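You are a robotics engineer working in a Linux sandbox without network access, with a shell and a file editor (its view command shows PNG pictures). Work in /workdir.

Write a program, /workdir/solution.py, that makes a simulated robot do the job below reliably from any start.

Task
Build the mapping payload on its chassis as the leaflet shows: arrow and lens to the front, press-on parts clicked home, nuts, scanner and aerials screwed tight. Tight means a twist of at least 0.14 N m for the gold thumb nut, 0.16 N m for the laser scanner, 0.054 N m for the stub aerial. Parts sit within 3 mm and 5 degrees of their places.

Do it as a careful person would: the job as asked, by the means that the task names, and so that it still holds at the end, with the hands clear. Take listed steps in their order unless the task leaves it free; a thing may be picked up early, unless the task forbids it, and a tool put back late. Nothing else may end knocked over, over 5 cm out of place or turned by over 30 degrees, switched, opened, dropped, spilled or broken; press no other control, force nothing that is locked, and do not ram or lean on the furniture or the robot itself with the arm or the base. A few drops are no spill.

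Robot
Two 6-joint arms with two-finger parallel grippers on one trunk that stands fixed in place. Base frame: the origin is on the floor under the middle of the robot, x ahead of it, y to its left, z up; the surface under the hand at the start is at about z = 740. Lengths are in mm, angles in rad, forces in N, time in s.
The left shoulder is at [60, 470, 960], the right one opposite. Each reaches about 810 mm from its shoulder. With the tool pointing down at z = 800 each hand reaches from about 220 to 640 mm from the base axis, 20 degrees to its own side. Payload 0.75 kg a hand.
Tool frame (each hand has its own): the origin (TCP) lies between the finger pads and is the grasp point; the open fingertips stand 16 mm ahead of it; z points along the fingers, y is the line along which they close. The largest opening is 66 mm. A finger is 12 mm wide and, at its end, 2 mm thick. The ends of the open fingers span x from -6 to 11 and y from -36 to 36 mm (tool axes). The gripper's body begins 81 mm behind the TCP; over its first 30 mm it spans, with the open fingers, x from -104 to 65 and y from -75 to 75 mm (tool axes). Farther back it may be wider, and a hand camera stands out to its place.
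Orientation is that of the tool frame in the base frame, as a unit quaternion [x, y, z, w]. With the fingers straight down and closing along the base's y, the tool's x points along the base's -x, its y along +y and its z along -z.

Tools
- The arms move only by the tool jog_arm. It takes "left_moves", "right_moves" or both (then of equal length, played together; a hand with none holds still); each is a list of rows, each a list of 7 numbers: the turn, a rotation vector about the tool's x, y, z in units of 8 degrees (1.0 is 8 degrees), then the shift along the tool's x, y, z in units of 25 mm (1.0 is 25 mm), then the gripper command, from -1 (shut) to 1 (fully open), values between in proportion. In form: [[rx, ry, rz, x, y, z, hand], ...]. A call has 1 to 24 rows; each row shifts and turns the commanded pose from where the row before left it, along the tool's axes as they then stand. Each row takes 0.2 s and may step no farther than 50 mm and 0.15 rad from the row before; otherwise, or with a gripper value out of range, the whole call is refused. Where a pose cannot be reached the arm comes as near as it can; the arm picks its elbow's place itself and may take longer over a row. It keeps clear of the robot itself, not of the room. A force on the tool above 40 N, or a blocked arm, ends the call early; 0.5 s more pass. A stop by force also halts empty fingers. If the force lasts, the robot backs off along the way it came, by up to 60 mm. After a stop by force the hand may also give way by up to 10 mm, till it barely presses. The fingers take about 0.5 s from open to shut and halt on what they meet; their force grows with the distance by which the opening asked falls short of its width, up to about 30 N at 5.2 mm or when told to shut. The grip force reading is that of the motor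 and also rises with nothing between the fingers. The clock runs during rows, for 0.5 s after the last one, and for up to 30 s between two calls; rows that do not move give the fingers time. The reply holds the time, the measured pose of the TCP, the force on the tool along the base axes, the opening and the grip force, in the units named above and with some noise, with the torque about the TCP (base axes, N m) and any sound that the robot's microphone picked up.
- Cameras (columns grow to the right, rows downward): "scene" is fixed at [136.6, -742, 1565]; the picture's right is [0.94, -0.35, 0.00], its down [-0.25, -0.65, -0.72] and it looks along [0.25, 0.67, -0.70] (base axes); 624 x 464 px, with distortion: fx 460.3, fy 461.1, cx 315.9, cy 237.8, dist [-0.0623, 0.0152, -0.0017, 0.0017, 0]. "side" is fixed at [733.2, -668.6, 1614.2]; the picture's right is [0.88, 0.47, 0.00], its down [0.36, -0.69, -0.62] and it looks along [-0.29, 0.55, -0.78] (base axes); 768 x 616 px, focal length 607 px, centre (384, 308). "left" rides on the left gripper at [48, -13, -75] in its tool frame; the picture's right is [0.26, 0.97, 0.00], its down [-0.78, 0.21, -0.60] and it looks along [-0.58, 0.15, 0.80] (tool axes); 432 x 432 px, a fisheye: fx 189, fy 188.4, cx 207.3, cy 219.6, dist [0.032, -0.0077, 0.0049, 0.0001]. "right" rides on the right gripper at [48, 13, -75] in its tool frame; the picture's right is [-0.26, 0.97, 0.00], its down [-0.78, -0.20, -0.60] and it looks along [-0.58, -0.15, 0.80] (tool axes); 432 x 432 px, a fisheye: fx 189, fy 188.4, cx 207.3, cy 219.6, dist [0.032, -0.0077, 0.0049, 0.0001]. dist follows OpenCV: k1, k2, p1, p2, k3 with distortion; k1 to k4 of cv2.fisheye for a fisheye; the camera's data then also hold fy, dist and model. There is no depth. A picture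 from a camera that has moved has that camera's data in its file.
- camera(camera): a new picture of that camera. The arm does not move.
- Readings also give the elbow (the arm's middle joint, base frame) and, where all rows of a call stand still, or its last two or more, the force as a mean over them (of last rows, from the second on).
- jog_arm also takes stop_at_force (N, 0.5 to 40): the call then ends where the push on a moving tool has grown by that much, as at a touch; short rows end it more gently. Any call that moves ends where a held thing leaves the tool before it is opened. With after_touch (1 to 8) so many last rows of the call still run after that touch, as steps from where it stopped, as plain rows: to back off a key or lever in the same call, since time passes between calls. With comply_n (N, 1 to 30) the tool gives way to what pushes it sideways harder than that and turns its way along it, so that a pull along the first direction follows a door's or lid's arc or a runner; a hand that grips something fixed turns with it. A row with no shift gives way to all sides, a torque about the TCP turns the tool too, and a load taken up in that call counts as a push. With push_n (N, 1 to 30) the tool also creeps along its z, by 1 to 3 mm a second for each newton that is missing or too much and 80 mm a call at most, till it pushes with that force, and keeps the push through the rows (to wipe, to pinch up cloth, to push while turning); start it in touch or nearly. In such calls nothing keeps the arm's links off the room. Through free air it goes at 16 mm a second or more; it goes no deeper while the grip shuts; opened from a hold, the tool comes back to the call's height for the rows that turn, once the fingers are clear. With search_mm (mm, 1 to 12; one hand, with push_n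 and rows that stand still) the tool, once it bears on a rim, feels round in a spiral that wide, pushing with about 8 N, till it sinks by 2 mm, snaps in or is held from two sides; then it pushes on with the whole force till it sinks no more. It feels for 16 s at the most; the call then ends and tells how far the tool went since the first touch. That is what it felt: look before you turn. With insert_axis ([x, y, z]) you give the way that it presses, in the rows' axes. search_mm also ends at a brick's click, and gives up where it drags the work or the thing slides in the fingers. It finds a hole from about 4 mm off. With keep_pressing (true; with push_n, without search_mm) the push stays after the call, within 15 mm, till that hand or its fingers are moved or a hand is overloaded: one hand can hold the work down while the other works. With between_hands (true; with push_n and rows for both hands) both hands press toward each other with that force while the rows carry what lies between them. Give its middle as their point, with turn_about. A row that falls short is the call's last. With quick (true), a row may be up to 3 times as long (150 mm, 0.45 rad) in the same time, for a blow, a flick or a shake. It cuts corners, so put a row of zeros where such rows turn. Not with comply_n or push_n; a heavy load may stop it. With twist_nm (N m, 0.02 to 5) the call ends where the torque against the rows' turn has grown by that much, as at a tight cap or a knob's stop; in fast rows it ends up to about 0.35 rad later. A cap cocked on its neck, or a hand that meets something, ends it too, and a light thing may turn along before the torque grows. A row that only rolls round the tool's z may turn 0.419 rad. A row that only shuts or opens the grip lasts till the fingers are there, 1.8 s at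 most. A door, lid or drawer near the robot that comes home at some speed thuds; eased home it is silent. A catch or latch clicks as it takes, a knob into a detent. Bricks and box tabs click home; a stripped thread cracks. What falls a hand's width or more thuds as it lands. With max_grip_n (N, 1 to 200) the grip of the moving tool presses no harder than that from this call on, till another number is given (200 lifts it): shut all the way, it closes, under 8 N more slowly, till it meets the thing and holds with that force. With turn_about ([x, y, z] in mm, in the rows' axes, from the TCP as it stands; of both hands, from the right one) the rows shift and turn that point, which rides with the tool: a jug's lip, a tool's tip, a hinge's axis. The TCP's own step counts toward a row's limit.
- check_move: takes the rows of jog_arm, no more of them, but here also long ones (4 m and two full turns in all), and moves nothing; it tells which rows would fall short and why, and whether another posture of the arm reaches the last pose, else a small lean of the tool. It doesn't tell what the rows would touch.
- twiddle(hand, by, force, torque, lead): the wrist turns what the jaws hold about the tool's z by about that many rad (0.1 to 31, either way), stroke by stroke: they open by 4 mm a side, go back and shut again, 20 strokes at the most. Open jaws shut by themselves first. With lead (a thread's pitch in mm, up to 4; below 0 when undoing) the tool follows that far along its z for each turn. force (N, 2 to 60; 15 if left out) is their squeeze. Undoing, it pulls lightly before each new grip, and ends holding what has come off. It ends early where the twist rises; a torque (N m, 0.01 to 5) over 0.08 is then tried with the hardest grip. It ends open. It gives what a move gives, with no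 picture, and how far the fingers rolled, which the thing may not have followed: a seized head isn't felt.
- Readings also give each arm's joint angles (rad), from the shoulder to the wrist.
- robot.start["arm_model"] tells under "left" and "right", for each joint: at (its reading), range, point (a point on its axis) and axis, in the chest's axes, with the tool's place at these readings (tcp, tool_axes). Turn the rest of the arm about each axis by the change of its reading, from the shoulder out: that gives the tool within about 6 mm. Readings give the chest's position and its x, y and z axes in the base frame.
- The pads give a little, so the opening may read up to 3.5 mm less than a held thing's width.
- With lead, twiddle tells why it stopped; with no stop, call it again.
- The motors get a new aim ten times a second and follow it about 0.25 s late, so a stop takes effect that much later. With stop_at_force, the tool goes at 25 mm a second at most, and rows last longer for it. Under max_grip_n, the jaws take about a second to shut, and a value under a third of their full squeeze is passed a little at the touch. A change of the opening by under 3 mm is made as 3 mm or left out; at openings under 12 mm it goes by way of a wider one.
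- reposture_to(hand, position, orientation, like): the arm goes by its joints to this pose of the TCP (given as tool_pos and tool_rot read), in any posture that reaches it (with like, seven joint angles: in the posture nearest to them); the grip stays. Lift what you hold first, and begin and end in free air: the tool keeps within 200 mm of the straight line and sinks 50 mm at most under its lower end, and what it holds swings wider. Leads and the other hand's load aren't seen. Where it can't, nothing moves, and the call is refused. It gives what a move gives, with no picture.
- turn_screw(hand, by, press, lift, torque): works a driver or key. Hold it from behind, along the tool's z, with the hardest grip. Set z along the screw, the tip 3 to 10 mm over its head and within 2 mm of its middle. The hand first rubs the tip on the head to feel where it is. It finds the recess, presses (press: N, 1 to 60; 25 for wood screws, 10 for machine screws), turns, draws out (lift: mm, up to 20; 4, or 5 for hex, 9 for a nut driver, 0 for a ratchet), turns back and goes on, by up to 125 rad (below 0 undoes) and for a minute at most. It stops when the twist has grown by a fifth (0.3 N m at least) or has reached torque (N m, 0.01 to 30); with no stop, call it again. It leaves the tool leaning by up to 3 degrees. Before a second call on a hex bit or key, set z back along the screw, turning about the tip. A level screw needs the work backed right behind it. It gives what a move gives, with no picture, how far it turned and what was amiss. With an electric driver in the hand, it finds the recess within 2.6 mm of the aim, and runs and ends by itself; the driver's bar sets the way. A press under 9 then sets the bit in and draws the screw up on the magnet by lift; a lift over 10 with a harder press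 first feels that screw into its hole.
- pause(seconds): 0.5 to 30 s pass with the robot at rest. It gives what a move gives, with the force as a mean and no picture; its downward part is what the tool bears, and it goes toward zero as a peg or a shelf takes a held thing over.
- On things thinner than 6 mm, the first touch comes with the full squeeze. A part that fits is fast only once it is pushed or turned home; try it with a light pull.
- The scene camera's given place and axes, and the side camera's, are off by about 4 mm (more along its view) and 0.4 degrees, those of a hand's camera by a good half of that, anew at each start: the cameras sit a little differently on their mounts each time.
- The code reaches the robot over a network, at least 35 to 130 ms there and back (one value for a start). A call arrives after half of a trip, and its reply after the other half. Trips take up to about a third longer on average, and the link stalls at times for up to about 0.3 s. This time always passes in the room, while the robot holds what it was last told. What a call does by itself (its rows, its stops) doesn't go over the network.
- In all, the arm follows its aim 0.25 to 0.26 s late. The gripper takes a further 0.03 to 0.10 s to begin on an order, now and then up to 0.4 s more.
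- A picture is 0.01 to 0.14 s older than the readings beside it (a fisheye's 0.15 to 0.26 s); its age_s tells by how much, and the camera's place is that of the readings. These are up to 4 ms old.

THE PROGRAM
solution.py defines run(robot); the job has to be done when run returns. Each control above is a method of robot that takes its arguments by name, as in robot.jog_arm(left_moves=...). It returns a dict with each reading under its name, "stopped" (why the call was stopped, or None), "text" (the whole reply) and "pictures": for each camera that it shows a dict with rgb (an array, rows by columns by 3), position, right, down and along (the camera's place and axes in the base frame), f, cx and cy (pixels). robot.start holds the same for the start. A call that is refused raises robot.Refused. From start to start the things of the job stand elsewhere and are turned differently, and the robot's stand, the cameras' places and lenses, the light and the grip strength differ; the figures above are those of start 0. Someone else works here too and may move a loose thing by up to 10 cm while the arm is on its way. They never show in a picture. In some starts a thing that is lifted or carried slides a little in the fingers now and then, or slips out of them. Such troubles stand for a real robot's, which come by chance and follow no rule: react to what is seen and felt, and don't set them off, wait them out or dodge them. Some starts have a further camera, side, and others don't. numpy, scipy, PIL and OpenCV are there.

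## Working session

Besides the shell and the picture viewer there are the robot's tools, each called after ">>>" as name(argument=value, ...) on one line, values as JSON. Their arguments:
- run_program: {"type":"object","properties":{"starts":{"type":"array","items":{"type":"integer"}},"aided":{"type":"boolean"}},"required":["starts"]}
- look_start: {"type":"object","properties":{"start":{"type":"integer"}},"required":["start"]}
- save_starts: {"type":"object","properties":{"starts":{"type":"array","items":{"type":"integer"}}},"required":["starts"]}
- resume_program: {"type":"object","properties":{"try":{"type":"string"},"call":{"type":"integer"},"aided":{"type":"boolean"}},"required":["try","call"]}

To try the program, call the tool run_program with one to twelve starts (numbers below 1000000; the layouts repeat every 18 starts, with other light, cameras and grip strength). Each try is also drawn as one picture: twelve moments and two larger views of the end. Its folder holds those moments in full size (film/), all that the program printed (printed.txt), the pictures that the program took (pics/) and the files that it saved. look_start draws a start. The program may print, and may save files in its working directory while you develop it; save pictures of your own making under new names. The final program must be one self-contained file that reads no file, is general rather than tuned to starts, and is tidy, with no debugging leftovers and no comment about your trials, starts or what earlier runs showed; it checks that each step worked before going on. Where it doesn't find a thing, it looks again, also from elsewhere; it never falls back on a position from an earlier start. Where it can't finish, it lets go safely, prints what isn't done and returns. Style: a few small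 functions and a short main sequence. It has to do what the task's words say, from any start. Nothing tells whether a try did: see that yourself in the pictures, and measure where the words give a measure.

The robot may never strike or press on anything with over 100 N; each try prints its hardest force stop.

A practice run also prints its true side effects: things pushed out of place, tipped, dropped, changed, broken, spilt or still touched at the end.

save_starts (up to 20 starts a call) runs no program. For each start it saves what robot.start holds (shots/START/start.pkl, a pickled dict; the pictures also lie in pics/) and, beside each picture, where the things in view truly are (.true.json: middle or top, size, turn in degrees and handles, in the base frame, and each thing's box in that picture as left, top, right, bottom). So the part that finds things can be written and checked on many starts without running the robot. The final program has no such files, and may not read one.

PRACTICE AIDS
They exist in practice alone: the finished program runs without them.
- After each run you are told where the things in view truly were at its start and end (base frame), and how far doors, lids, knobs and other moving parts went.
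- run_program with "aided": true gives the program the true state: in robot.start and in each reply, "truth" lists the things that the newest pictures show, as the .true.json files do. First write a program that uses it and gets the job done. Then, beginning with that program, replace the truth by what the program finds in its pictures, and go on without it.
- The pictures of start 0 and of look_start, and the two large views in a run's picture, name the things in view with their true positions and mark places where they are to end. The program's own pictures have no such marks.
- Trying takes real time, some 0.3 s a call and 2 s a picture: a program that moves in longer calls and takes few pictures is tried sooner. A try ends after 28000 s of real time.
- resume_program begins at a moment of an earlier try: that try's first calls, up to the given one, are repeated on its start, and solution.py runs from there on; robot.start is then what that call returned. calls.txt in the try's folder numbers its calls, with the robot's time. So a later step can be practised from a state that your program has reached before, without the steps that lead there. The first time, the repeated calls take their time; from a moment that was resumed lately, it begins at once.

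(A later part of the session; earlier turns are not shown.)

```bash
cd /workdir && cat src/d_arm.py src/e_world.py
```

```text
# ----------------------------------------------------------------------------
# The arms: six joints each, counted the same way on both sides
# ----------------------------------------------------------------------------

SHOULDER = {"left": np.array([60.0, 470.0, 960.0]), "right": np.array([60.0, -470.0, 960.0])}
UPPER_ARM, FOREARM, HAND = np.array([59.5, 0.0, 300.0]), 300.0, 199.8
LINKS = [(0, 0, 0), (0, 0, 0), UPPER_ARM, (0, 0, FOREARM), (0, 0, 0), (0, 0, 0)]
AXES = "zyyzyz"
MASSES = [(1, 0.79, (20, 0, 206)), (2, 0.73, (0, 0, 187)), (5, 0.87, (-9, 0, 105))]
LOWEST = np.array([-2.0, -1.2, 0.42, -2.4, 0.2, -2.9])
HIGHEST = np.array([2.0, 1.17, 2.9, 2.4, 2.0, 2.9])
STIFFNESS = np.array([145.0, 160.0, 340.0, 55.0, 100.0, 10.0])


def frames(side, joints):
    """The frames of the six joints, then that of the tool."""
    out = [shift(*SHOULDER[side])]
    for link, axis, angle in zip(LINKS, AXES, np.degrees(joints)):
        out.append(out[-1] @ shift(*link) @ turn(axis, angle))
    return out[1:] + [out[-1] @ shift(z=HAND)]


def tool_pose(side, joints):
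    return frames(side, joints)[-1]


def jacobian(side, joints, point):
    """The shift of a point on the tool, and its turn, for each joint's turn."""
    chain = frames(side, joints)
    axes = np.array([frame[:3, "xyz".index(axis)] for frame, axis in zip(chain, AXES)])
    return np.c_[np.cross(axes, point - np.array(chain)[:6, :3, 3]), axes].T


def weight_torques(side, joints):
    chain = frames(side, joints)
    return sum(-9.81e-3 * mass * jacobian(side, joints, carry(chain[link], centre))[2] * (np.arange(6) <= link)
               for link, mass, centre in MASSES)


def solve(side, poses):
    """The joints, elbow up, for any number of tool poses; the arm is straight where it falls short."""
    x, y, z = np.moveaxis(poses[..., :3, 3] - HAND * poses[..., :3, 2] - SHOULDER[side], -1, 0)
    upper, crook = norm(UPPER_ARM), np.arctan2(UPPER_ARM[0], UPPER_ARM[2])
    bend = np.arccos(np.clip((x * x + y * y + z * z - upper ** 2 - FOREARM ** 2) / (2 * upper * FOREARM), -1, 1))
    waist = np.arctan2(y, x)
    rise = np.arctan2(np.hypot(x, y), z) - np.arctan2(FOREARM * np.sin(bend), upper + FOREARM * np.cos(bend))
    forearm = Rotation.from_euler("ZY", np.stack([waist, rise + bend], -1).reshape(-1, 2)).as_matrix()
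    wrist = forearm.reshape(*x.shape, 3, 3).swapaxes(-1, -2) @ poses[..., :3, :3]
    return np.stack([waist, rise - crook, bend + crook, np.arctan2(wrist[..., 1, 2], wrist[..., 0, 2]),
                     np.arccos(np.clip(wrist[..., 2, 2], -1, 1)), np.arctan2(wrist[..., 2, 1], -wrist[..., 2, 0])], -1)


def leeway(joints):
    """How far the joints are from the nearest limit."""
    return np.minimum(joints - LOWEST, HIGHEST - joints).min(-1)


class Arm:
    """An arm as its motors read it. Its soft joints trail their aim; the lag is learnt and aimed off."""

    def __init__(self, robot, side):
        self.robot, self.side, self.sounds = robot, side, []
        self.read(robot.start)
        self.opening = 66.0
        self.goal, self.way = self.joints.copy(), np.zeros(6)
        self.lag = np.c_[[0, 17, 5.3, 2, 1.5, 0], [2.5, 16.5, 6.2, 7, 4.5, 8]] / 1000
        self.aim = self.aimed(self.joints, self.way)
        self.anchor()
        self.lag_doubt = np.tile(np.diag([0.004, 0.002]) ** 2, (6, 1, 1))

    def read(self, reply):
        sign = 1 if self.side == "right" else -1
        steps = np.delete(reply[f"{self.side}_joint angles"], 2) * [sign, 1, 1, sign, 1, sign]
        tool = tool_pose(self.side, steps)
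        slope = jacobian(self.side, steps, tool[:3, 3])[:3]
        miss = np.array(reply[f"{self.side}_tool_pos"]) - tool[:3, 3]
        self.joints = steps + slope.T @ np.linalg.solve(slope @ slope.T + 150 ** 2 * np.eye(3), miss)
        self.gap = reply[f"{self.side}_finger_gap"]
        self.force = np.array(reply.get(f"{self.side}_mean force", reply[f"{self.side}_force"]))
        self.torque = np.array(reply[f"{self.side}_ft_torque"])
        self.reply = reply
        self.sounds += [reply["heard"]] if reply.get("heard") else []

    def send(self, aims, **options):
        """Aims the joints at each of aims in turn, a row each or more where the step is long."""
        rows, pose = [], tool_pose(self.side, self.aim)
        for aim in aims:
            whole = difference(pose, tool_pose(self.side, aim))
            count = int(max(norm(whole[:3]) / 42, norm(whole[3:]) / 0.13, np.abs(aim - self.aim).max() / 0.2)) + 1
            for joints in np.linspace(self.aim, aim, count + 1)[1:]:
                onward = tool_pose(self.side, joints)
                step = difference(np.eye(4), inverse(pose) @ onward)
                rows.append([*(step[3:] / np.radians(8)).tolist(), *(step[:3] / 25).tolist(), float(self.opening / 33 - 1)])
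                pose = onward
            self.aim = np.array(aim)
        for first in range(0, len(rows), 24):
            self.read(self.robot.jog_arm(**{f"{self.side}_moves": rows[first:first + 24]}, **options))
            if self.reply["stopped"]:
                self.aim = self.joints.copy()
                break

    def aimed(self, joints, way):
        """The aim that brings the joints to rest there, each coming the given way."""
        return joints - self.lag[:, 0] + self.lag[:, 1] * way

    def follow(self, path, pace=0.1, rest=1, free=True):
        """Leads the joints through free air along path, easing in and out, and learns from where they stop."""
        path = np.array([self.joints, *path])
        lengths = np.r_[0, np.cumsum(np.abs(np.diff(path, axis=0) * [1.5, 1.5, 1.2, 0.7, 0.8, 0.6]).max(1) + 1e-9)]
        marks = lengths[-1] * (1 - np.cos(np.linspace(0, np.pi, int(lengths[-1] / pace) + 3))) / 2
        points = np.stack([np.interp(marks, lengths, column) for column in path.T], 1)
        aims = []
        for before, point in zip(points, points[1:]):
            self.way = np.where(np.abs(point - before) > 1e-4, np.sign(point - before), self.way)
            aims.append(self.aimed(point, self.way))
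        self.send(aims + aims[-1:] * rest)
        self.goal = path[-1]
        if np.abs(self.aim - self.joints).max() > 0.08:
            self.aim = self.aimed(self.joints, 0)
            self.anchor()
        elif free and not self.reply["stopped"]:
            self.learn(path[0], lengths[-1])

    def learn(self, start, travel):
        """Updates each joint's middle lag and its friction from where it came to rest."""
        for j, way in enumerate(self.way):
            doubt, slope = self.lag_doubt[j], np.array([1, -way])
            doubt += np.diag([0.006, 0.002]) ** 2 * min(travel + 0.03, 1.0)
            miss = self.joints[j] - self.aim[j] - self.lag[j] @ slope
            if abs(self.joints[j] - start[j]) > 0.001:
                gain = doubt @ slope / (slope @ doubt @ slope + 0.002 ** 2)
                self.lag[j] += gain * miss
                doubt -= np.outer(gain, slope @ doubt)

    def grip(self, opening, **options):
        self.opening = float(np.clip(opening, 0, 66))
        self.send([self.aim] * 2, **options)



    def anchor(self):
        """Tells the arm its aim outright, which the rows only ever change by steps."""
        pose, sign = tool_pose(self.side, self.aim), 1 if self.side == "right" else -1
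        self.read(self.robot.reposture_to(hand=self.side, position=pose[:3, 3].tolist(), orientation=Rotation.from_matrix(pose[:3, :3]).as_quat().tolist(),
                                          like=np.insert(self.aim * [sign, 1, 1, sign, 1, sign], 2, 0).tolist()))
# ----------------------------------------------------------------------------
# What the robot believes: one Kalman filter over the arms' errors and all poses
# ----------------------------------------------------------------------------

OFFSETS, GIVE, STRAY, CAMERA = slice(0, 6), slice(6, 12), slice(12, 18), slice(18, 24)
STRAY_SPREAD = np.array([0.001, 0.0012, 0.0015, 0.003, 0.003, 0.003])
ARM_SPREAD = np.r_[[0.015, 0.015, 0.02, 0.04, 0.035, 0.04], [0, 0.001, 0.002, 0.008, 0.008, 0], STRAY_SPREAD, [2.2] * 3, [0.004] * 3]
CHANCE = np.random.default_rng(1).normal(size=(1500, 6))


def spread(across, height, tilt, yaw):
    """The covariance of a pose from its errors in mm and degrees."""
    return np.diag([across, across, height, *np.radians([tilt, tilt, yaw])]) ** 2


def both(rotation):
    return np.kron(np.eye(2), rotation[:3, :3])


def lever(arm):
    """Carries a small motion from one point of a body to another, arm away."""
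    out = np.eye(6)
    out[:3, 3:] = np.cross(np.eye(3), arm).T
    return out


class Thing:
    """Something on the table, or in a hand; then its place is kept in the tool frame."""

    def __init__(self, kind, shape, pose, slot):
        self.kind, self.form, self.place, self.slot = kind, shape, pose, slot
        self.holder, self.built, self.lost = None, False, False

    @property
    def shape(self):
        return squashed_damper(max(round(self.holder.gap), 9)) if self.holder and self.kind == "damper" else self.form

    @property
    def pose(self):
        return self.holder.pose @ self.place if self.holder else self.place

    @property
    def centre(self):
        return carry(self.pose, self.shape.centre)


class Hand(Arm):
    """An arm with what the pictures have shown of its errors."""

    def __init__(self, robot, side, slot):
        super().__init__(robot, side)
        self.slot, self.errors, self.seen_at, self.load = slot, np.zeros(24), self.joints.copy(), None

    def error(self, joints):
        return self.errors[OFFSETS] + self.errors[GIVE] * weight_torques(self.side, joints) + self.errors[STRAY]

    def read(self, reply):
        super().read(reply)
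        self.known = None

    @property
    def true_joints(self):
        return self.joints + self.error(self.joints)

    @property
    def pose(self):
        if self.known is None:
            self.known = tool_pose(self.side, self.true_joints)
        return self.known

    def joints_for(self, pose):
        joints = solve(self.side, pose)
        return joints - self.error(joints)


def located(picture, scene, index, doubt):
    """Fits a thing of the scene to the picture within its doubt: pose, quality, and the weighted edge equations."""
    shape, guess = scene[index]
    edges = Edges(picture, scene, index, 120)
    if len(edges.points) < 10:
        return None
    points, _, normals, gain = edges.placed(guess)
    slope = np.c_[gain, np.cross(points - guess[:3, 3], gain)]
    blur = np.sqrt(((slope @ doubt) * slope).sum(1).mean())
    starts = [guess]
    if blur > 2:
        steps = CHANCE[:int(min(40 * blur ** 2, 1500))] @ np.linalg.cholesky(doubt).T
        moved = points[:, None] + steps[:, :3] + np.cross(steps[:, 3:], (points - guess[:3, 3])[:, None])
        pixels = picture.project(moved)
        rises = sum(picture.colours(pixels, image) * normals[:, None, k:k + 1] for k, image in enumerate(picture.slopes))
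        starts += [nudged(guess, steps[k]) for k in np.argsort(-edges.likeness(rises).mean(0))[:3]]
    fits = [settled(picture, scene, index, start, doubt, blur > 1) for start in starts]
    return max(fits, key=lambda fit: fit[1])


def settled(picture, scene, index, pose, doubt, wide):
    shape, guess = scene[index]
    pull, scene = np.linalg.inv(doubt), list(scene)
    for reach, widths in [(6, (3, 2, 1.4)), (3, (1.4, 1, 0.7)), (2, (0.7, 0.6))][0 if wide else 1:]:
        scene[index] = shape, pose
        edges = Edges(picture, scene, index, int(np.clip(6 * shape.radius, 150, 450)))
        if len(edges.points) < 10:
            return pose, 0.0, None, None
        points, pixels, normals, gain = edges.placed(pose)
        places, weights = edges.search(pixels, normals, reach)
        slope, step = np.c_[gain, np.cross(points - pose[:3, 3], gain)], np.zeros(6)
        for width in np.repeat(widths, 2):
            offsets, trust = matched(places, weights, slope @ step, width)
            weight = trust / (width ** 2 + (0.25 * norm(gain)) ** 2) / 3
            firm = (slope.T * weight) @ slope
            step = np.linalg.solve(firm + pull, (slope.T * weight) @ offsets + pull @ difference(pose, guess))
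        pose = nudged(pose, step)
    return pose, trust.mean(), firm, (slope.T * weight) @ (offsets - slope @ step)


class World:
    def __init__(self, robot):
        self.robot, self.things, self.chassis, self.surveyed = robot, [], None, False
        self.hands = [Hand(robot, side, slice(24 * i, 24 * i + 24)) for i, side in enumerate(SHOULDER)]
        self.doubt = np.diag(np.tile(ARM_SPREAD, 2) ** 2 + 1e-14)

    def add(self, kind, pose, doubt, shape=None):
        size = len(self.doubt)
        thing = Thing(kind, shape or SHAPES[kind], pose, slice(size, size + 6))
        self.doubt = np.pad(self.doubt, (0, 6))
        self.things.append(thing)
        self.reset(thing, pose, doubt)
        return thing

    def reset(self, thing, pose, doubt, holder=None):
        """Starts anew with a thing at this pose in the base frame, on its own or held."""
        frame = inverse(holder.pose) if holder else np.eye(4)
        thing.place, thing.holder, thing.lost = frame @ pose, holder, False
        self.doubt[thing.slot], self.doubt[:, thing.slot] = 0, 0
        self.doubt[thing.slot, thing.slot] = both(frame) @ doubt @ both(frame).T

    def attach(self, thing, base, seat, doubt):
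        """Fixes a thing at its seat on another, so that what is seen of one tells of both."""
        self.reset(thing, base.pose @ seat, doubt)
        link = lever(thing.pose[:3, 3] - base.pose[:3, 3])
        shared = link @ self.doubt[base.slot]
        self.doubt[thing.slot] += shared
        self.doubt[:, thing.slot] += shared.T
        self.doubt[thing.slot, thing.slot] += shared[:, base.slot] @ link.T

    def loosen(self, thing, slide, swivel):
        """Allows for a held part having slid (mm) and swivelled (degrees) between the pads."""
        link = lever(thing.place[:3, 3] - PAD)
        self.doubt[thing.slot, thing.slot] += link @ np.diag([slide, 0.1 * slide, slide, *np.radians(swivel * np.array([0.25, 1, 0.25]))]) ** 2 @ link.T

    def between(self, thing, base):
        """The covariance of a thing's pose as against another's."""
        slope = self.thing_slope(thing) - lever(thing.pose[:3, 3] - base.pose[:3, 3]) @ self.thing_slope(base)
        return slope @ self.doubt @ slope.T

    def hand_slope(self, hand, point):
        """How a point that rides on a hand moves with the filter's state."""
        slope = np.zeros((6, len(self.doubt)))
        joints = jacobian(hand.side, hand.true_joints, point)
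        slope[:, hand.slot][:, :18] = np.c_[joints, joints * weight_torques(hand.side, hand.joints), joints]
        return slope

    def thing_slope(self, thing):
        slope = self.hand_slope(thing.holder, thing.pose[:3, 3]) if thing.holder else np.zeros((6, len(self.doubt)))
        slope[:, thing.slot] = both(thing.holder.pose) if thing.holder else np.eye(6)
        return slope

    def camera_slope(self, hand, point):
        slope = self.hand_slope(hand, point)
        slope[:, hand.slot][:, CAMERA] = lever(point - self.camera_pose(hand)[:3, 3]) @ both(hand.pose)
        return slope

    @staticmethod
    def camera_pose(hand):
        return hand.pose @ nudged(MOUNT[hand.side], hand.errors[CAMERA])

    def forget_stray(self):
        """The play in the joints is drawn anew as they move."""
        for hand in self.hands:
            kept = np.exp(-np.abs(hand.joints - hand.seen_at).max() / 0.3 - 0.01)
            slots = np.arange(len(self.doubt))[hand.slot][STRAY]
            self.doubt[slots] *= kept
            self.doubt[:, slots] *= kept
            self.doubt[slots, slots] += (1 - kept ** 2) * STRAY_SPREAD ** 2
            hand.errors[STRAY] *= kept
            hand.seen_at, hand.known = hand.joints.copy(), None

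    def shoot(self, hand):
        picture = Picture(self.robot.camera(camera=hand.side)["pictures"][hand.side])
        hand.joints = solve(hand.side, picture.pose @ inverse(MOUNT[hand.side]))
        self.forget_stray()
        picture.hand, picture.pose = hand, self.camera_pose(hand)
        picture.moment = [(each.joints.copy(), each.gap) for each in self.hands]
        return picture

    @contextlib.contextmanager
    def recalled(self, picture):
        """For a while, the hands are thought to be where they were when a picture was taken."""
        def place(moment):
            for hand, (joints, gap) in zip(self.hands, moment):
                hand.joints, hand.gap = joints, gap
            self.forget_stray()

        now = [(hand.joints, hand.gap) for hand in self.hands]
        place(picture.moment)
        picture.pose = self.camera_pose(picture.hand)
        yield
        place(now)

    @property
    def known(self):
        return [thing for thing in self.things if not thing.lost]

    def scene(self, hand):
        """The things that are known, then the looking hand's fingers, then the other hand."""
        other = self.hands[hand is self.hands[0]]
        return ([(thing.shape, thing.pose) for thing in self.known]
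                + [(fingers_shape(round(hand.gap * 2) / 2), hand.pose), (hand_shape(other.side, round(other.gap)), other.pose)])

    def fit(self, picture, thing, start=None):
        """Finds a thing (None: the fingers) near where it is believed to be, or near start, and learns from it. Returns the quality."""
        hand, scene = picture.hand, self.scene(picture.hand)
        picture.pose = self.camera_pose(hand)
        index = self.known.index(thing) if thing else len(scene) - 2
        shape, pose = scene[index]
        slope = (self.thing_slope(thing) if thing else self.hand_slope(hand, pose[:3, 3])) - self.camera_slope(hand, pose[:3, 3])
        sight = carry(pose, shape.centre) - picture.pose[:3, 3]
        floor = spread(0.12, 0.12, 9 / shape.radius, 7 / shape.radius)
        floor[:3, :3] += np.outer(sight, sight) * ((0.1 + 0.001 * norm(sight)) / shape.radius) ** 2
        if start is None:
            found = located(picture, scene, index, slope @ self.doubt @ slope.T + floor)
        else:
            scene[index] = shape, start
            found = located(picture, scene, index, spread(7, 7, 2.5, 3))
        if found is None or found[1] < (0.18 if thing and thing.holder else 0.3):
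            return found[1] if found else None
        fitted, quality, firm, rest = found
        sizes, axes = np.linalg.eigh(firm + 1e-6 * np.eye(6))
        root = (axes * np.sqrt(sizes)).T
        self.update(root @ slope, root @ difference(pose, fitted) + axes.T @ rest / np.sqrt(sizes), np.eye(6) + root @ floor @ root.T)
        return quality

    def update(self, slope, miss, noise):
        """A Kalman step; a measure far from what was expected counts for less."""
        expected = slope @ self.doubt @ slope.T
        self.surprise = miss @ np.linalg.solve(expected + noise, miss)
        gain = np.linalg.solve(expected + noise * max(1, self.surprise / 12), slope @ self.doubt).T
        change = gain @ miss
        self.doubt -= gain @ slope @ self.doubt
        self.doubt = (self.doubt + self.doubt.T) / 2
        for hand in self.hands:
            hand.errors += change[hand.slot]
            hand.known = None
        for thing in self.things:
            thing.place = nudged(thing.place, change[thing.slot])
```

```bash
cd /workdir && cat src/f_find.py src/g_plan.py
```

```text
# ----------------------------------------------------------------------------
# Finding things: a shape is drawn in many poses and compared with the picture
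# ----------------------------------------------------------------------------

Find = collections.namedtuple("Find", "score pose")


def density(colours, paints, shade):
    """The odds of colours (points by anything by 3) for lit paints as against any colour, allowing for shade and gleam."""
    tone = paints[:, :3]
    scatter = (shade ** 2 * tone[:, :, None] * tone[:, None] + (70 * paints[:, 3, None, None]) ** 2
               + (3.5 + 0.025 * norm(tone))[:, None, None] ** 2 * np.eye(3))
    root = np.linalg.cholesky(np.linalg.inv(scatter))
    misfit = (((colours - tone[:, None]).astype(np.float32) @ root.astype(np.float32)) ** 2).sum(-1)
    return np.linalg.det(root)[:, None].astype(np.float32) * 3e5 / (1 + misfit / 6) ** 4.5


def evidence(own, explained):
    """What a colour tells for a new thing, from its odds for that thing and for what is known."""
    return np.log((0.75 * own + 0.25 + 0.01 * explained) / (1 + 0.1 * explained))


class Sight:
    """A picture, with the odds for each pixel that it shows what is known to be there."""

    def __init__(self, picture, scene):
        self.picture = picture
        self.pixels = np.stack(np.meshgrid(*(np.arange(1, size, 3) for size in picture.rgb.shape[1::-1])), -1)
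        self.rays = picture.rays(self.pixels).reshape(-1, 3)
        _, thing, _, _, paint = cast(scene[-2:], picture.pose[:3, 3], self.rays)
        hidden = (thing >= 0) | (paint[:, 3] >= 1) | ~picture.shows(self.pixels, 6).ravel()
        table = density(picture.smooth.reshape(1, -1, 3), np.array([[*(0.9 * np.array(TABLE[:3])), 0.12]]), 0.2)
        self.layers = np.dstack([table.reshape(picture.rgb.shape[:2]), ~self.enlarged(hidden)]).astype(np.float32)
        self.explain(scene[:-2])

    def enlarged(self, mask):
        mask = mask.reshape(self.pixels.shape[:2]).astype(np.uint8)
        return cv2.dilate(cv2.resize(mask, self.picture.rgb.shape[1::-1], interpolation=cv2.INTER_NEAREST), np.ones((5, 5))) > 0

    def explain(self, scene):
        """Allows for the colours of further things."""
        _, thing, _, _, paint = cast(scene, self.picture.pose[:3, 3], self.rays)
        for each in np.unique(paint[thing >= 0], axis=0):
            mask = self.enlarged((thing >= 0) & (paint == each).all(1))
            odds = density(self.picture.smooth[mask][None], each[None] * [0.9, 0.9, 0.9, 1], 0.3)[0]
            self.layers[mask, 0] = np.maximum(self.layers[mask, 0], 6 * odds + 10)

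    def read(self, points):
        """At each point: the colour, the odds that it is explained, and whether it is open to view."""
        pixels = self.picture.project(points)
        explained, open_to_view = np.moveaxis(self.picture.colours(pixels, self.layers), -1, 0)
        return self.picture.colours(pixels), explained, open_to_view

    def worth(self, points):
        """How well points can be seen: the more the nearer and the steeper."""
        sight = self.picture.pose[:3, 3] - points
        return self.read(points)[2] * (300 * sight[..., 2] / (sight ** 2).sum(-1)) ** 2

    def match(self, shape, pose, offsets, cells=22):
        """The best of some shifts of a pose; the score is the evidence for the thing, summed over its face in mm2."""
        eye = self.picture.pose[:3, 3]
        ahead = unit(carry(pose, shape.centre) - eye)
        across = unit(np.cross(ahead, pose[:3, np.argmax(shape.high - shape.low)] + 0.01))
        axes = np.array([across, np.cross(ahead, across)])
        corners = carry(pose, shape.points) - eye
        seen = corners @ axes.T / (corners @ ahead)[:, None]
        step = np.sqrt(np.ptp(seen, axis=0).prod()) / cells
        grid = np.stack(np.meshgrid(*(np.arange(a - 2 * step, b + 2.5 * step, step) for a, b in zip(seen.min(0), seen.max(0)))), -1)
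        rays = unit(ahead + grid.reshape(-1, 2) @ axes)
        depth, thing, _, normal, paint = cast([(shape, pose)], eye, rays)
        hit = thing == 0
        if not hit.any():
            return Find(-np.inf, pose)
        rim = ~hit & (cv2.dilate(hit.reshape(grid.shape[:2]).astype(np.uint8), np.ones((5, 5))).ravel() > 0)
        points = eye + np.vstack([rays[hit] * depth[hit, None], rays[rim] * depth[hit].mean()])
        colours, explained, open_to_view = self.read(points[:, None] + offsets)
        count = hit.sum()
        own = density(colours[:count], np.c_[lit(paint, normal), paint[:, 3]][hit], 0.27)
        votes = np.vstack([evidence(own, explained[:count]), np.log((1 + explained[count:]) / (6 + explained[count:]))])
        scores = (votes * open_to_view).sum(0) * (step * depth[hit].mean()) ** 2
        return Find(scores.max(), shift(*offsets[scores.argmax()]) @ pose)


def lattice(reach, count):
    """Level shifts on a square grid."""
    ticks = np.linspace(-reach, reach, count)
    return np.array(list(itertools.product(ticks, ticks, [0])))


@functools.lru_cache(None)
def attitudes(kind):
    """The ways in which a kind can rest on a level spot, the usual one first."""
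    shape = SHAPES[kind]
    hull = ConvexHull(shape.points)
    middle = np.average(shape.centres, 0, [ConvexHull(solid.points).volume for solid in shape.solids])
    heights = -(hull.equations[:, :3] @ middle + hull.equations[:, 3])
    usual = -LYING.get(kind, np.eye(4))[2, :3]
    found = []
    for down in [usual, -UP, *np.eye(3), *-np.eye(3)]:
        near = hull.equations[:, :3] @ down > 0.85
        normal = hull.equations[near, :3][np.argmin(heights[near] - 0.3 * hull.equations[near, :3] @ down)] if near.any() else usual
        period = SYMMETRY.get(kind, 360)
        if all(abs(normal[2] + other[2, 2]) > 0.1 or (period and abs(normal[2]) < 0.95 and abs(wrapped(heading(normal) - heading(-other[2]), period)) > 20)
               for other in found):
            pose = np.eye(4)
            pose[:3, :3] = Rotation.align_vectors([-UP], [normal])[0].as_matrix()
            found.append(shift(*-carry(pose, shape.centre)[:2], -carry(pose, shape.points)[:, 2].min()) @ pose)
    return found


def from_above(scene, spots):
    """The top of a scene over some spots: its height and its paint."""
    eye = np.array([400, 0, 1e5])
    depth, thing, _, _, paint = cast(scene, eye, unit(np.c_[spots[:, :2], np.full(len(spots), TABLE_Z)] - eye))
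    return np.where(thing >= 0, eye[2] - np.sqrt(np.where(thing >= 0, depth, 1e5) ** 2 - norm(spots[:, :2] - eye[:2]) ** 2), TABLE_Z), paint


def suspects(sights, ground, kind, attitude, count):
    """The spots of the ground, a grid of points, where the pictures show most of a kind's colours."""
    shape = SHAPES[kind]
    step = shape.radius / 12
    tops, paints = from_above([(shape, shift(400, 0, TABLE_Z) @ attitude)], lattice(shape.radius, 25) + [400, 0, 0])
    own = tops > TABLE_Z
    paints, shares = np.unique(paints[own], axis=0, return_counts=True)
    points = ground + (np.median(tops[own]) - TABLE_Z) * UP
    total, weight = np.zeros(ground.shape[:2]), np.full(ground.shape[:2], 0.1)
    for sight in sights:
        colours, explained, _ = sight.read(points)
        odd, worth = explained < 300, sight.worth(points)
        odds = np.zeros(odd.shape)
        odds[odd] = shares @ density(np.tile(colours[odd], (len(paints), 1, 1)), paints, 0.27) / shares.sum()
        total += worth * evidence(odds, explained).clip(-1)
        weight += worth
    size = np.sqrt(own.sum()) * step / 4
    scores = cv2.GaussianBlur(total / weight, (0, 0), 0.3 * size)
    peaks = (scores == cv2.dilate(scores, np.ones((int(size) + 3,) * 2))) & (scores > -0.5)
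    return ground[peaks][np.argsort(-scores[peaks])[:count]]


def best_sights(sights, point, radius):
    around = (point + lattice(0.6 * radius, 3))[None]
    return sorted(sights, key=lambda sight: -sight.worth(around).mean() ** 0.5 * sight.read(around)[2].mean() ** 3)[:3]


def posed(sights, kind, spot, ways):
    """The pose near a spot of the ground that suits the pictures best."""
    shape = SHAPES[kind]
    sights = best_sights(sights, spot + 10 * UP, shape.radius)
    reach = 5 + 0.3 * shape.radius
    starts = [shift(*spot) @ turn("z", yaw) @ way for way in ways
              for yaw in range(0, (SYMMETRY.get(kind, 360) or 1) if abs(way[2, 2]) > 0.95 else 360, 15)]
    finds = sorted((sights[0].match(shape, start, lattice(reach, 7), 11) for start in starts), key=lambda find: -find.score)[:5]
    finds = [sights[0].match(shape, nudged(find.pose, [0, 0, 0, 0, 0, yaw]) if yaw else find.pose, lattice(reach / 4, 5))
             for find in finds for yaw in (0,)]
    finds = [Find(np.mean([find.score] + [sight.match(shape, find.pose, lattice(3, 3)).score for sight in sights[1:]]), find.pose) for find in finds]
    return max(finds, key=lambda find: find.score)


def ground_of(world):
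    """A grid over the table and over what stands on it."""
    spots = np.stack(np.meshgrid(np.arange(190, 880, 4.0), np.arange(-640, 641, 4.0), indexing="ij"), -1)
    tops, _ = from_above([(thing.shape, thing.pose) for thing in world.known if not thing.holder], spots.reshape(-1, 2))
    return np.dstack([spots, cv2.medianBlur(tops.reshape(spots.shape[:2]).astype(np.float32), 3)])
# ----------------------------------------------------------------------------
# Planning: which arm takes a part, by which grip, and by way of which spots
# ----------------------------------------------------------------------------

Grip = collections.namedtuple("Grip", "pose width cost")
Hold = collections.namedtuple("Hold", "hand grip part")
Leg = collections.namedtuple("Leg", "cost take put last")
DOWN = turn("y", 180)
REGRIP = 3.0


def grips(spot, width, azimuths, floor=None, inset=4.5, most=55, cost=0.0):
    """Grips on a spot of a part, closing along y turned by each azimuth, leaning by up to most degrees.

    The fingertips go inset beyond the spot or, given a floor, down to that height on the part."""
    out = []
    for azimuth, lean in itertools.product(azimuths, range(-most, most + 1, 5)):
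        sine, cosine = abs(np.sin(np.radians(lean))), np.cos(np.radians(lean))
        depth = inset if floor is None else (spot[2] - floor - 5 * sine) / cosine
        out.append(Grip(shift(*spot) @ turn("z", azimuth) @ turn("y", lean) @ DOWN @ shift(*(depth * UP - TIP)), width, cost))
    return out


ALONG_X, ALONG_Y, ALL_ROUND = (90, 270), (0, 180), range(0, 360, 10)
GRIPS = {
    "damper": [g._replace(cost=3.0 * (g.pose[2, 0] > -0.3)) for g in grips((0, 0, 8), 16, [0], inset=4.5, most=135)],
    "deck": [g for y in (0, 15, -15, 30, -30) for g in grips((0, y, 2.5), 58, ALONG_X, floor=0.5, cost=abs(y) / 30)],
    "board": [g for y in (0, 18, -18, 25, -25) for g in grips((0, y, 4), 45, ALONG_X, floor=1.0, cost=abs(y) / 30)],
    "heat sink": grips((0, 0, 10), 40, ALONG_X, floor=4) + grips((0, 0, 10), 40, ALONG_Y, floor=4),
    "fan": grips((0, 0, 6), 40, [0], floor=1.5),
    "motion sensor": grips((0, 0, 13), 22, ALONG_X, floor=7) + grips((0, 0, 13), 20, ALONG_Y, floor=7),
    "camera": grips((0, 0, 20), 22, ALONG_Y, floor=13) + grips((-8.2, 0, 18), 40.4, ALONG_X, most=135, cost=0.3),
    "bridge": [g for y in (0, 15, -15, 30, -30) for g in grips((0, y, 44), 48, ALONG_X, inset=4, cost=abs(y) / 30)],
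    "nut": grips((0, 0, 9), 20, [0], floor=4.5),
    "scanner": grips((0, 0, 45), 56, [0], inset=5),
    "marker": grips((0, 0, 12), 18, [0]),
    "drive": [g for z in (28, 35) for g in grips((-1.5, 0, z), 34, ALONG_Y, inset=4, most=135)] + grips((0, 0, 35), 12, ALONG_X),
    "aerial": grips((0, 0, 32), 13.5, [0]),
}


def rough_grips(thing):
    """Grips from any side that are good enough to bring a part to a better spot."""
    if thing.kind == "deck":
        return [g for y in DECK_STUDS for g in grips((0, y, 28), 4.6, ALL_ROUND, inset=12)]
    if thing.kind == "bridge" and thing.pose[2, 2] > 0.9:
        return grips((0, 0, 50), 9.4, ALL_ROUND, floor=46.5)
    out = []
    for azimuth in ALL_ROUND:
        points = carry(turn("z", -azimuth) @ thing.pose, thing.shape.points)
        low, high = points.min(0), points.max(0)
        for floor, offset in itertools.product((low[2] + 1.5, high[2] - 6), (0, 0.2, -0.2)) if high[1] - low[1] < 57 else ():
            spot = np.r_[(low + high)[:2] / 2, floor + 3] + [offset * (high[0] - low[0]), 0, 0]
            out += grips(carry(turn("z", azimuth), spot), high[1] - low[1], [azimuth], floor, cost=3 * abs(offset) + 0.4 * (floor > low[2] + 2))
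    return [grip._replace(pose=inverse(thing.pose) @ grip.pose) for grip in out]


def variants(kind):
    period = SYMMETRY.get(kind, 360) or 15
    return np.array([turn("z", angle) for angle in range(0, 360, period)])


class Field:
    """A shape's distances on a grid, to look many points up at once."""

    def __init__(self, shape, step):
        self.low, self.step = (shape.low - 12).astype(np.float32), step
        xs, ys, zs = (np.arange(a, b + 12, step) for a, b in zip(self.low, shape.high))
        plane = np.stack(np.meshgrid(0, ys, zs, indexing="ij"), -1).reshape(-1, 3)
        self.values = np.array([shape.distance(plane + [x, 0, 0]).reshape(len(ys), -1) for x in xs], np.float32)

    def __call__(self, points):
        cells = ((points - self.low) / self.step + 0.5).astype(np.int16).clip(0, np.array(self.values.shape, np.int16) - 1)
        return self.values[cells[..., 0], cells[..., 1], cells[..., 2]]


@functools.lru_cache(None)
def hand_fields():
    solids = hand_shape("right", 0).solids
    return Field(Shape(solids[0:4:2]), 1.0), Field(Shape(solids[4:]), 3.0)


def room(side, tools, gaps, points):
    """How near the hand comes to any of the points, for each tool pose and opening."""
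    finger, body = hand_fields()
    found = np.full(len(tools), 12.0)
    for first in range(0, len(tools) * (len(points) > 0), 64):
        some = slice(first, first + 64)
        local = (points - tools[some, None, :3, 3]).astype(np.float32) @ tools[some, :3, :3].astype(np.float32)
        local[..., 1] *= 1 if side == "right" else -1
        found[some] = body(local).min(1) - 3
        local[..., 1] = np.abs(local[..., 1]) - gaps[some, None] / 2
        found[some] = np.minimum(found[some], finger(local).min(1))
    return found


def above_table(side, tools, gaps):
    """How far the fingertips stay above the table, and the rest of the hand off the table and the robot's body."""
    points = hand_shape(side, 0).points
    x, z = (tools[:, k, :3] @ points.T + tools[:, k, 3:] for k in (0, 2))
    fingers, off_body = points[:, 2] > -60, np.maximum(x - 195, z - 850 - 300 * (np.abs(tools[:, 1, 3:]) > 330))
    return z[:, fingers].min(1) - np.abs(tools[:, 2, 1]) * gaps / 2 - TABLE_Z, np.minimum(np.where(fingers, np.inf, z - TABLE_Z), off_body + 3).min(1)


def obstacles(world, near, but=(), reach=230):
    """Points on all that stands about a spot, the nearest closest together."""
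    points = np.vstack([carry(t.pose, t.shape.skin) for t in world.things if t not in but and not t.lost and not t.holder])
    away = norm((points - near)[:, :2])
    points, away = points[away < reach], away[away < reach]
    cells = np.c_[away < 55, (points / np.where(away < 55, 2.0, 6.0)[:, None]).round()]
    return points[np.unique(cells, axis=0, return_index=True)[1]]


def strain(hand, tools):
    """The cost of tool poses to the arm: infinite out of reach, high when stretched or leaning far."""
    joints = solve(hand.side, tools) - hand.errors[OFFSETS]
    lean = np.arccos(np.clip(-tools[..., 2, 2], -1, 1))
    return np.where(leeway(joints) > 0, 0.6 * lean ** 2 + 1.2 * np.exp(-leeway(joints) / 0.15), np.inf)


def clear_of(some, points, slack, least):
    """Those of some grips that keep clear of points on the part itself."""
    poses, widths, _ = (np.array(column) for column in zip(*some))
    return list(itertools.compress(some, np.minimum(*(room(side, poses, widths + slack, points) for side in SHOULDER)) > least))


@functools.lru_cache(None)
def firm_grips(kind):
    return clear_of(GRIPS[kind], SHAPES[kind].skin, 6, 1)


class Station:
    """A pose of a part, with the cost of holding it there for each arm and grip."""

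    def __init__(self, world, thing, pose, slack=14, rough=None):
        self.world, self.thing, self.pose, self.checked = world, thing, pose, False
        self.grips = rough or firm_grips(thing.kind)
        self.parts = pose[None] if rough else pose @ variants(thing.kind)
        poses, widths, costs = (np.array(column) for column in zip(*self.grips))
        self.tools = (self.parts[:, None] @ poses).reshape(-1, 4, 4)
        self.gaps = np.tile(np.minimum(widths + slack, 66), len(self.parts))
        self.each = np.full((2, len(self.tools)), np.inf)
        for each, hand in zip(self.each, world.hands):
            free = np.flatnonzero((self.tools[:, 2, 2] < -0.4) & (norm(self.tools[:, :3, 3] - HAND * self.tools[:, :3, 2] - SHOULDER[hand.side]) < 606))
            if len(free):
                tips, body = above_table(hand.side, self.tools[free], self.gaps[free])
                near = np.where((tips > 0.2) & (body > 3), np.exp(-(body.clip(3) - 3) / 5), np.inf)
                each[free] = strain(hand, self.tools[free]) + near + costs[free % len(costs)] / 2

    @property
    def cost(self):
        return self.each.reshape(2, len(self.parts), -1).min(1)

    def check(self):
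        """Adds what it costs to come near other things."""
        points = obstacles(self.world, carry(self.pose, self.thing.shape.centre), [self.thing])
        for costs, hand in zip(self.each, self.world.hands):
            free = np.isfinite(costs)
            left = room(hand.side, self.tools[free], self.gaps[free], points)
            costs[free] += np.where(left > -1.2, 3 * np.exp(-left / 2.5) + 8 * (left < 0.4), np.inf)
        self.checked = True
        return self

    def hold(self, arm, grip):
        variant = self.each[arm].reshape(len(self.parts), -1)[:, grip].argmin()
        return Hold(self.world.hands[arm], self.grips[grip], self.parts[variant])


class Turning(Station):
    """The seat of a threaded part: a grip is the better there, the longer the clockwise stroke that it allows."""

    def check(self):
        each = super().check().each.reshape(2, len(self.parts), -1)
        strokes = np.arange(2, 17)
        worst = np.maximum.accumulate([np.roll(each, k, axis=1) for k in range(17)])[strokes]
        totals = worst + 16 / strokes[:, None, None, None]
        self.each, self.strokes = totals.min(0).reshape(2, -1), 15 * strokes[totals.argmin(0)]
        return self

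    def stroke(self, arm, grip):
        return self.strokes[arm, :, grip][self.each[arm].reshape(len(self.parts), -1)[:, grip].argmin()]


def free_spots(world, thing):
    """A few open spots of the table: good for the left arm, for the right one, and for both."""
    spots = np.array(list(itertools.product(range(240, 601, 20), range(-440, 441, 20))), float)
    points = obstacles(world, np.zeros(3), [thing], np.inf)
    tree = cKDTree(points[:, :2])
    size = np.sort(thing.shape.high - thing.shape.low)[1] / 2
    opening = np.minimum(tree.query(spots)[0] - size, 110)
    misses = [np.abs(norm(spots - shoulder[:2]) - 450) for shoulder in SHOULDER.values()]
    chosen = []
    for miss in (np.maximum(*misses), *misses):
        score = np.where(opening > 18, opening - 0.7 * miss, -np.inf)
        for _ in range(3):
            for spot in chosen:
                score[norm(spots - spot) < 55] = -np.inf
            if np.isfinite(score.max()):
                chosen.append(spots[score.argmax()])
    return chosen, points


def rests(world, thing):
    """Poses on open spots of the table, where the part can be put down and taken anew."""
    spots, points = free_spots(world, thing)
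    ways = [turn("z", yaw) for yaw in range(0, SYMMETRY.get(thing.kind, 360) or 1, 30)]
    if thing.pose[2, 2] < 0.7:
        ways += [turn("z", yaw) @ shift(*-thing.centre[:2], -TABLE_Z) @ thing.pose for yaw in range(0, 360, 30)]
    poses = [shift(*spot, TABLE_Z) @ way for spot, way in itertools.product(spots, ways)]
    low, high = thing.shape.low - 14, thing.shape.high + 14
    return [pose for pose in poses for local in [carry(inverse(pose), points)] if not ((local > low) & (local < high)).all(1).any()]


def lowest(costs):
    return np.unravel_index(costs.argmin(), costs.shape)


def onward(stations, goal):
    """For each station: the cost from there to the goal, with a further regrip at most, and the stations that this leans on."""
    costs = np.array([station.cost for station in stations])
    direct = (costs + goal.cost).min((1, 2))
    second = costs + direct[:, None, None] + REGRIP
    by_second = (costs + second.min(0)).reshape(len(costs), -1)
    helpers = second.argmin(0).ravel()[by_second.argmin(1)]
    leaning = [[station, stations[k]] if far < near else [station] for station, k, far, near in zip(stations, helpers, by_second.min(1), direct)]
    return np.minimum(direct, by_second.min(1)), leaning


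def first_leg(start, puts, stations, goal, limit):
    """The cheapest way to take the part and put it on one of the stations, if it costs less than limit in all."""
    while True:
        costs, leaning = onward(stations, goal)
        totals = start.cost + np.array([put.cost for put in puts]) + costs[:, None, None] + REGRIP
        index, arm, grip = lowest(totals)
        unchecked = [station for station in [puts[index], *leaning[index]] if not station.checked]
        if totals.min() >= limit:
            return None
        if not unchecked:
            return Leg(totals.min(), start.hold(arm, grip), puts[index].hold(arm, grip), False)
        unchecked[0].check()


def plan(world, thing, goal):
    """The first leg of the cheapest way of a part to its seat."""
    start = Station(world, thing, thing.pose).check()
    best = lowest(start.cost + goal.cost)
    leg = Leg((start.cost + goal.cost)[best], start.hold(*best), goal.hold(*best), True)
    stations = [Station(world, thing, pose) for pose in rests(world, thing)] if leg.cost > REGRIP + goal.cost.min() + 0.5 else []
    if stations:
        leg = first_leg(start, stations, stations, goal, leg.cost) or leg
    rough = rough_grips(thing) if stations and start.cost.min() > 2.5 else []
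    if rough:
        costs = Station(world, thing, thing.pose, 12, rough).check().cost.min(0)
        rough = [rough[k] for k in np.argsort(costs)[:12]]
        alike = [s for s in stations if s.pose[2, :3] @ thing.pose[2, :3] > 0.85]
        puts = [Station(world, thing, s.pose, 12, rough) for s in stations]
        for put, station in zip(puts, stations):
            put.each += 1.5 if station in alike else np.inf
        leg = first_leg(Station(world, thing, thing.pose, 12, rough).check(), puts, stations, goal, leg.cost) or leg
    return leg
```

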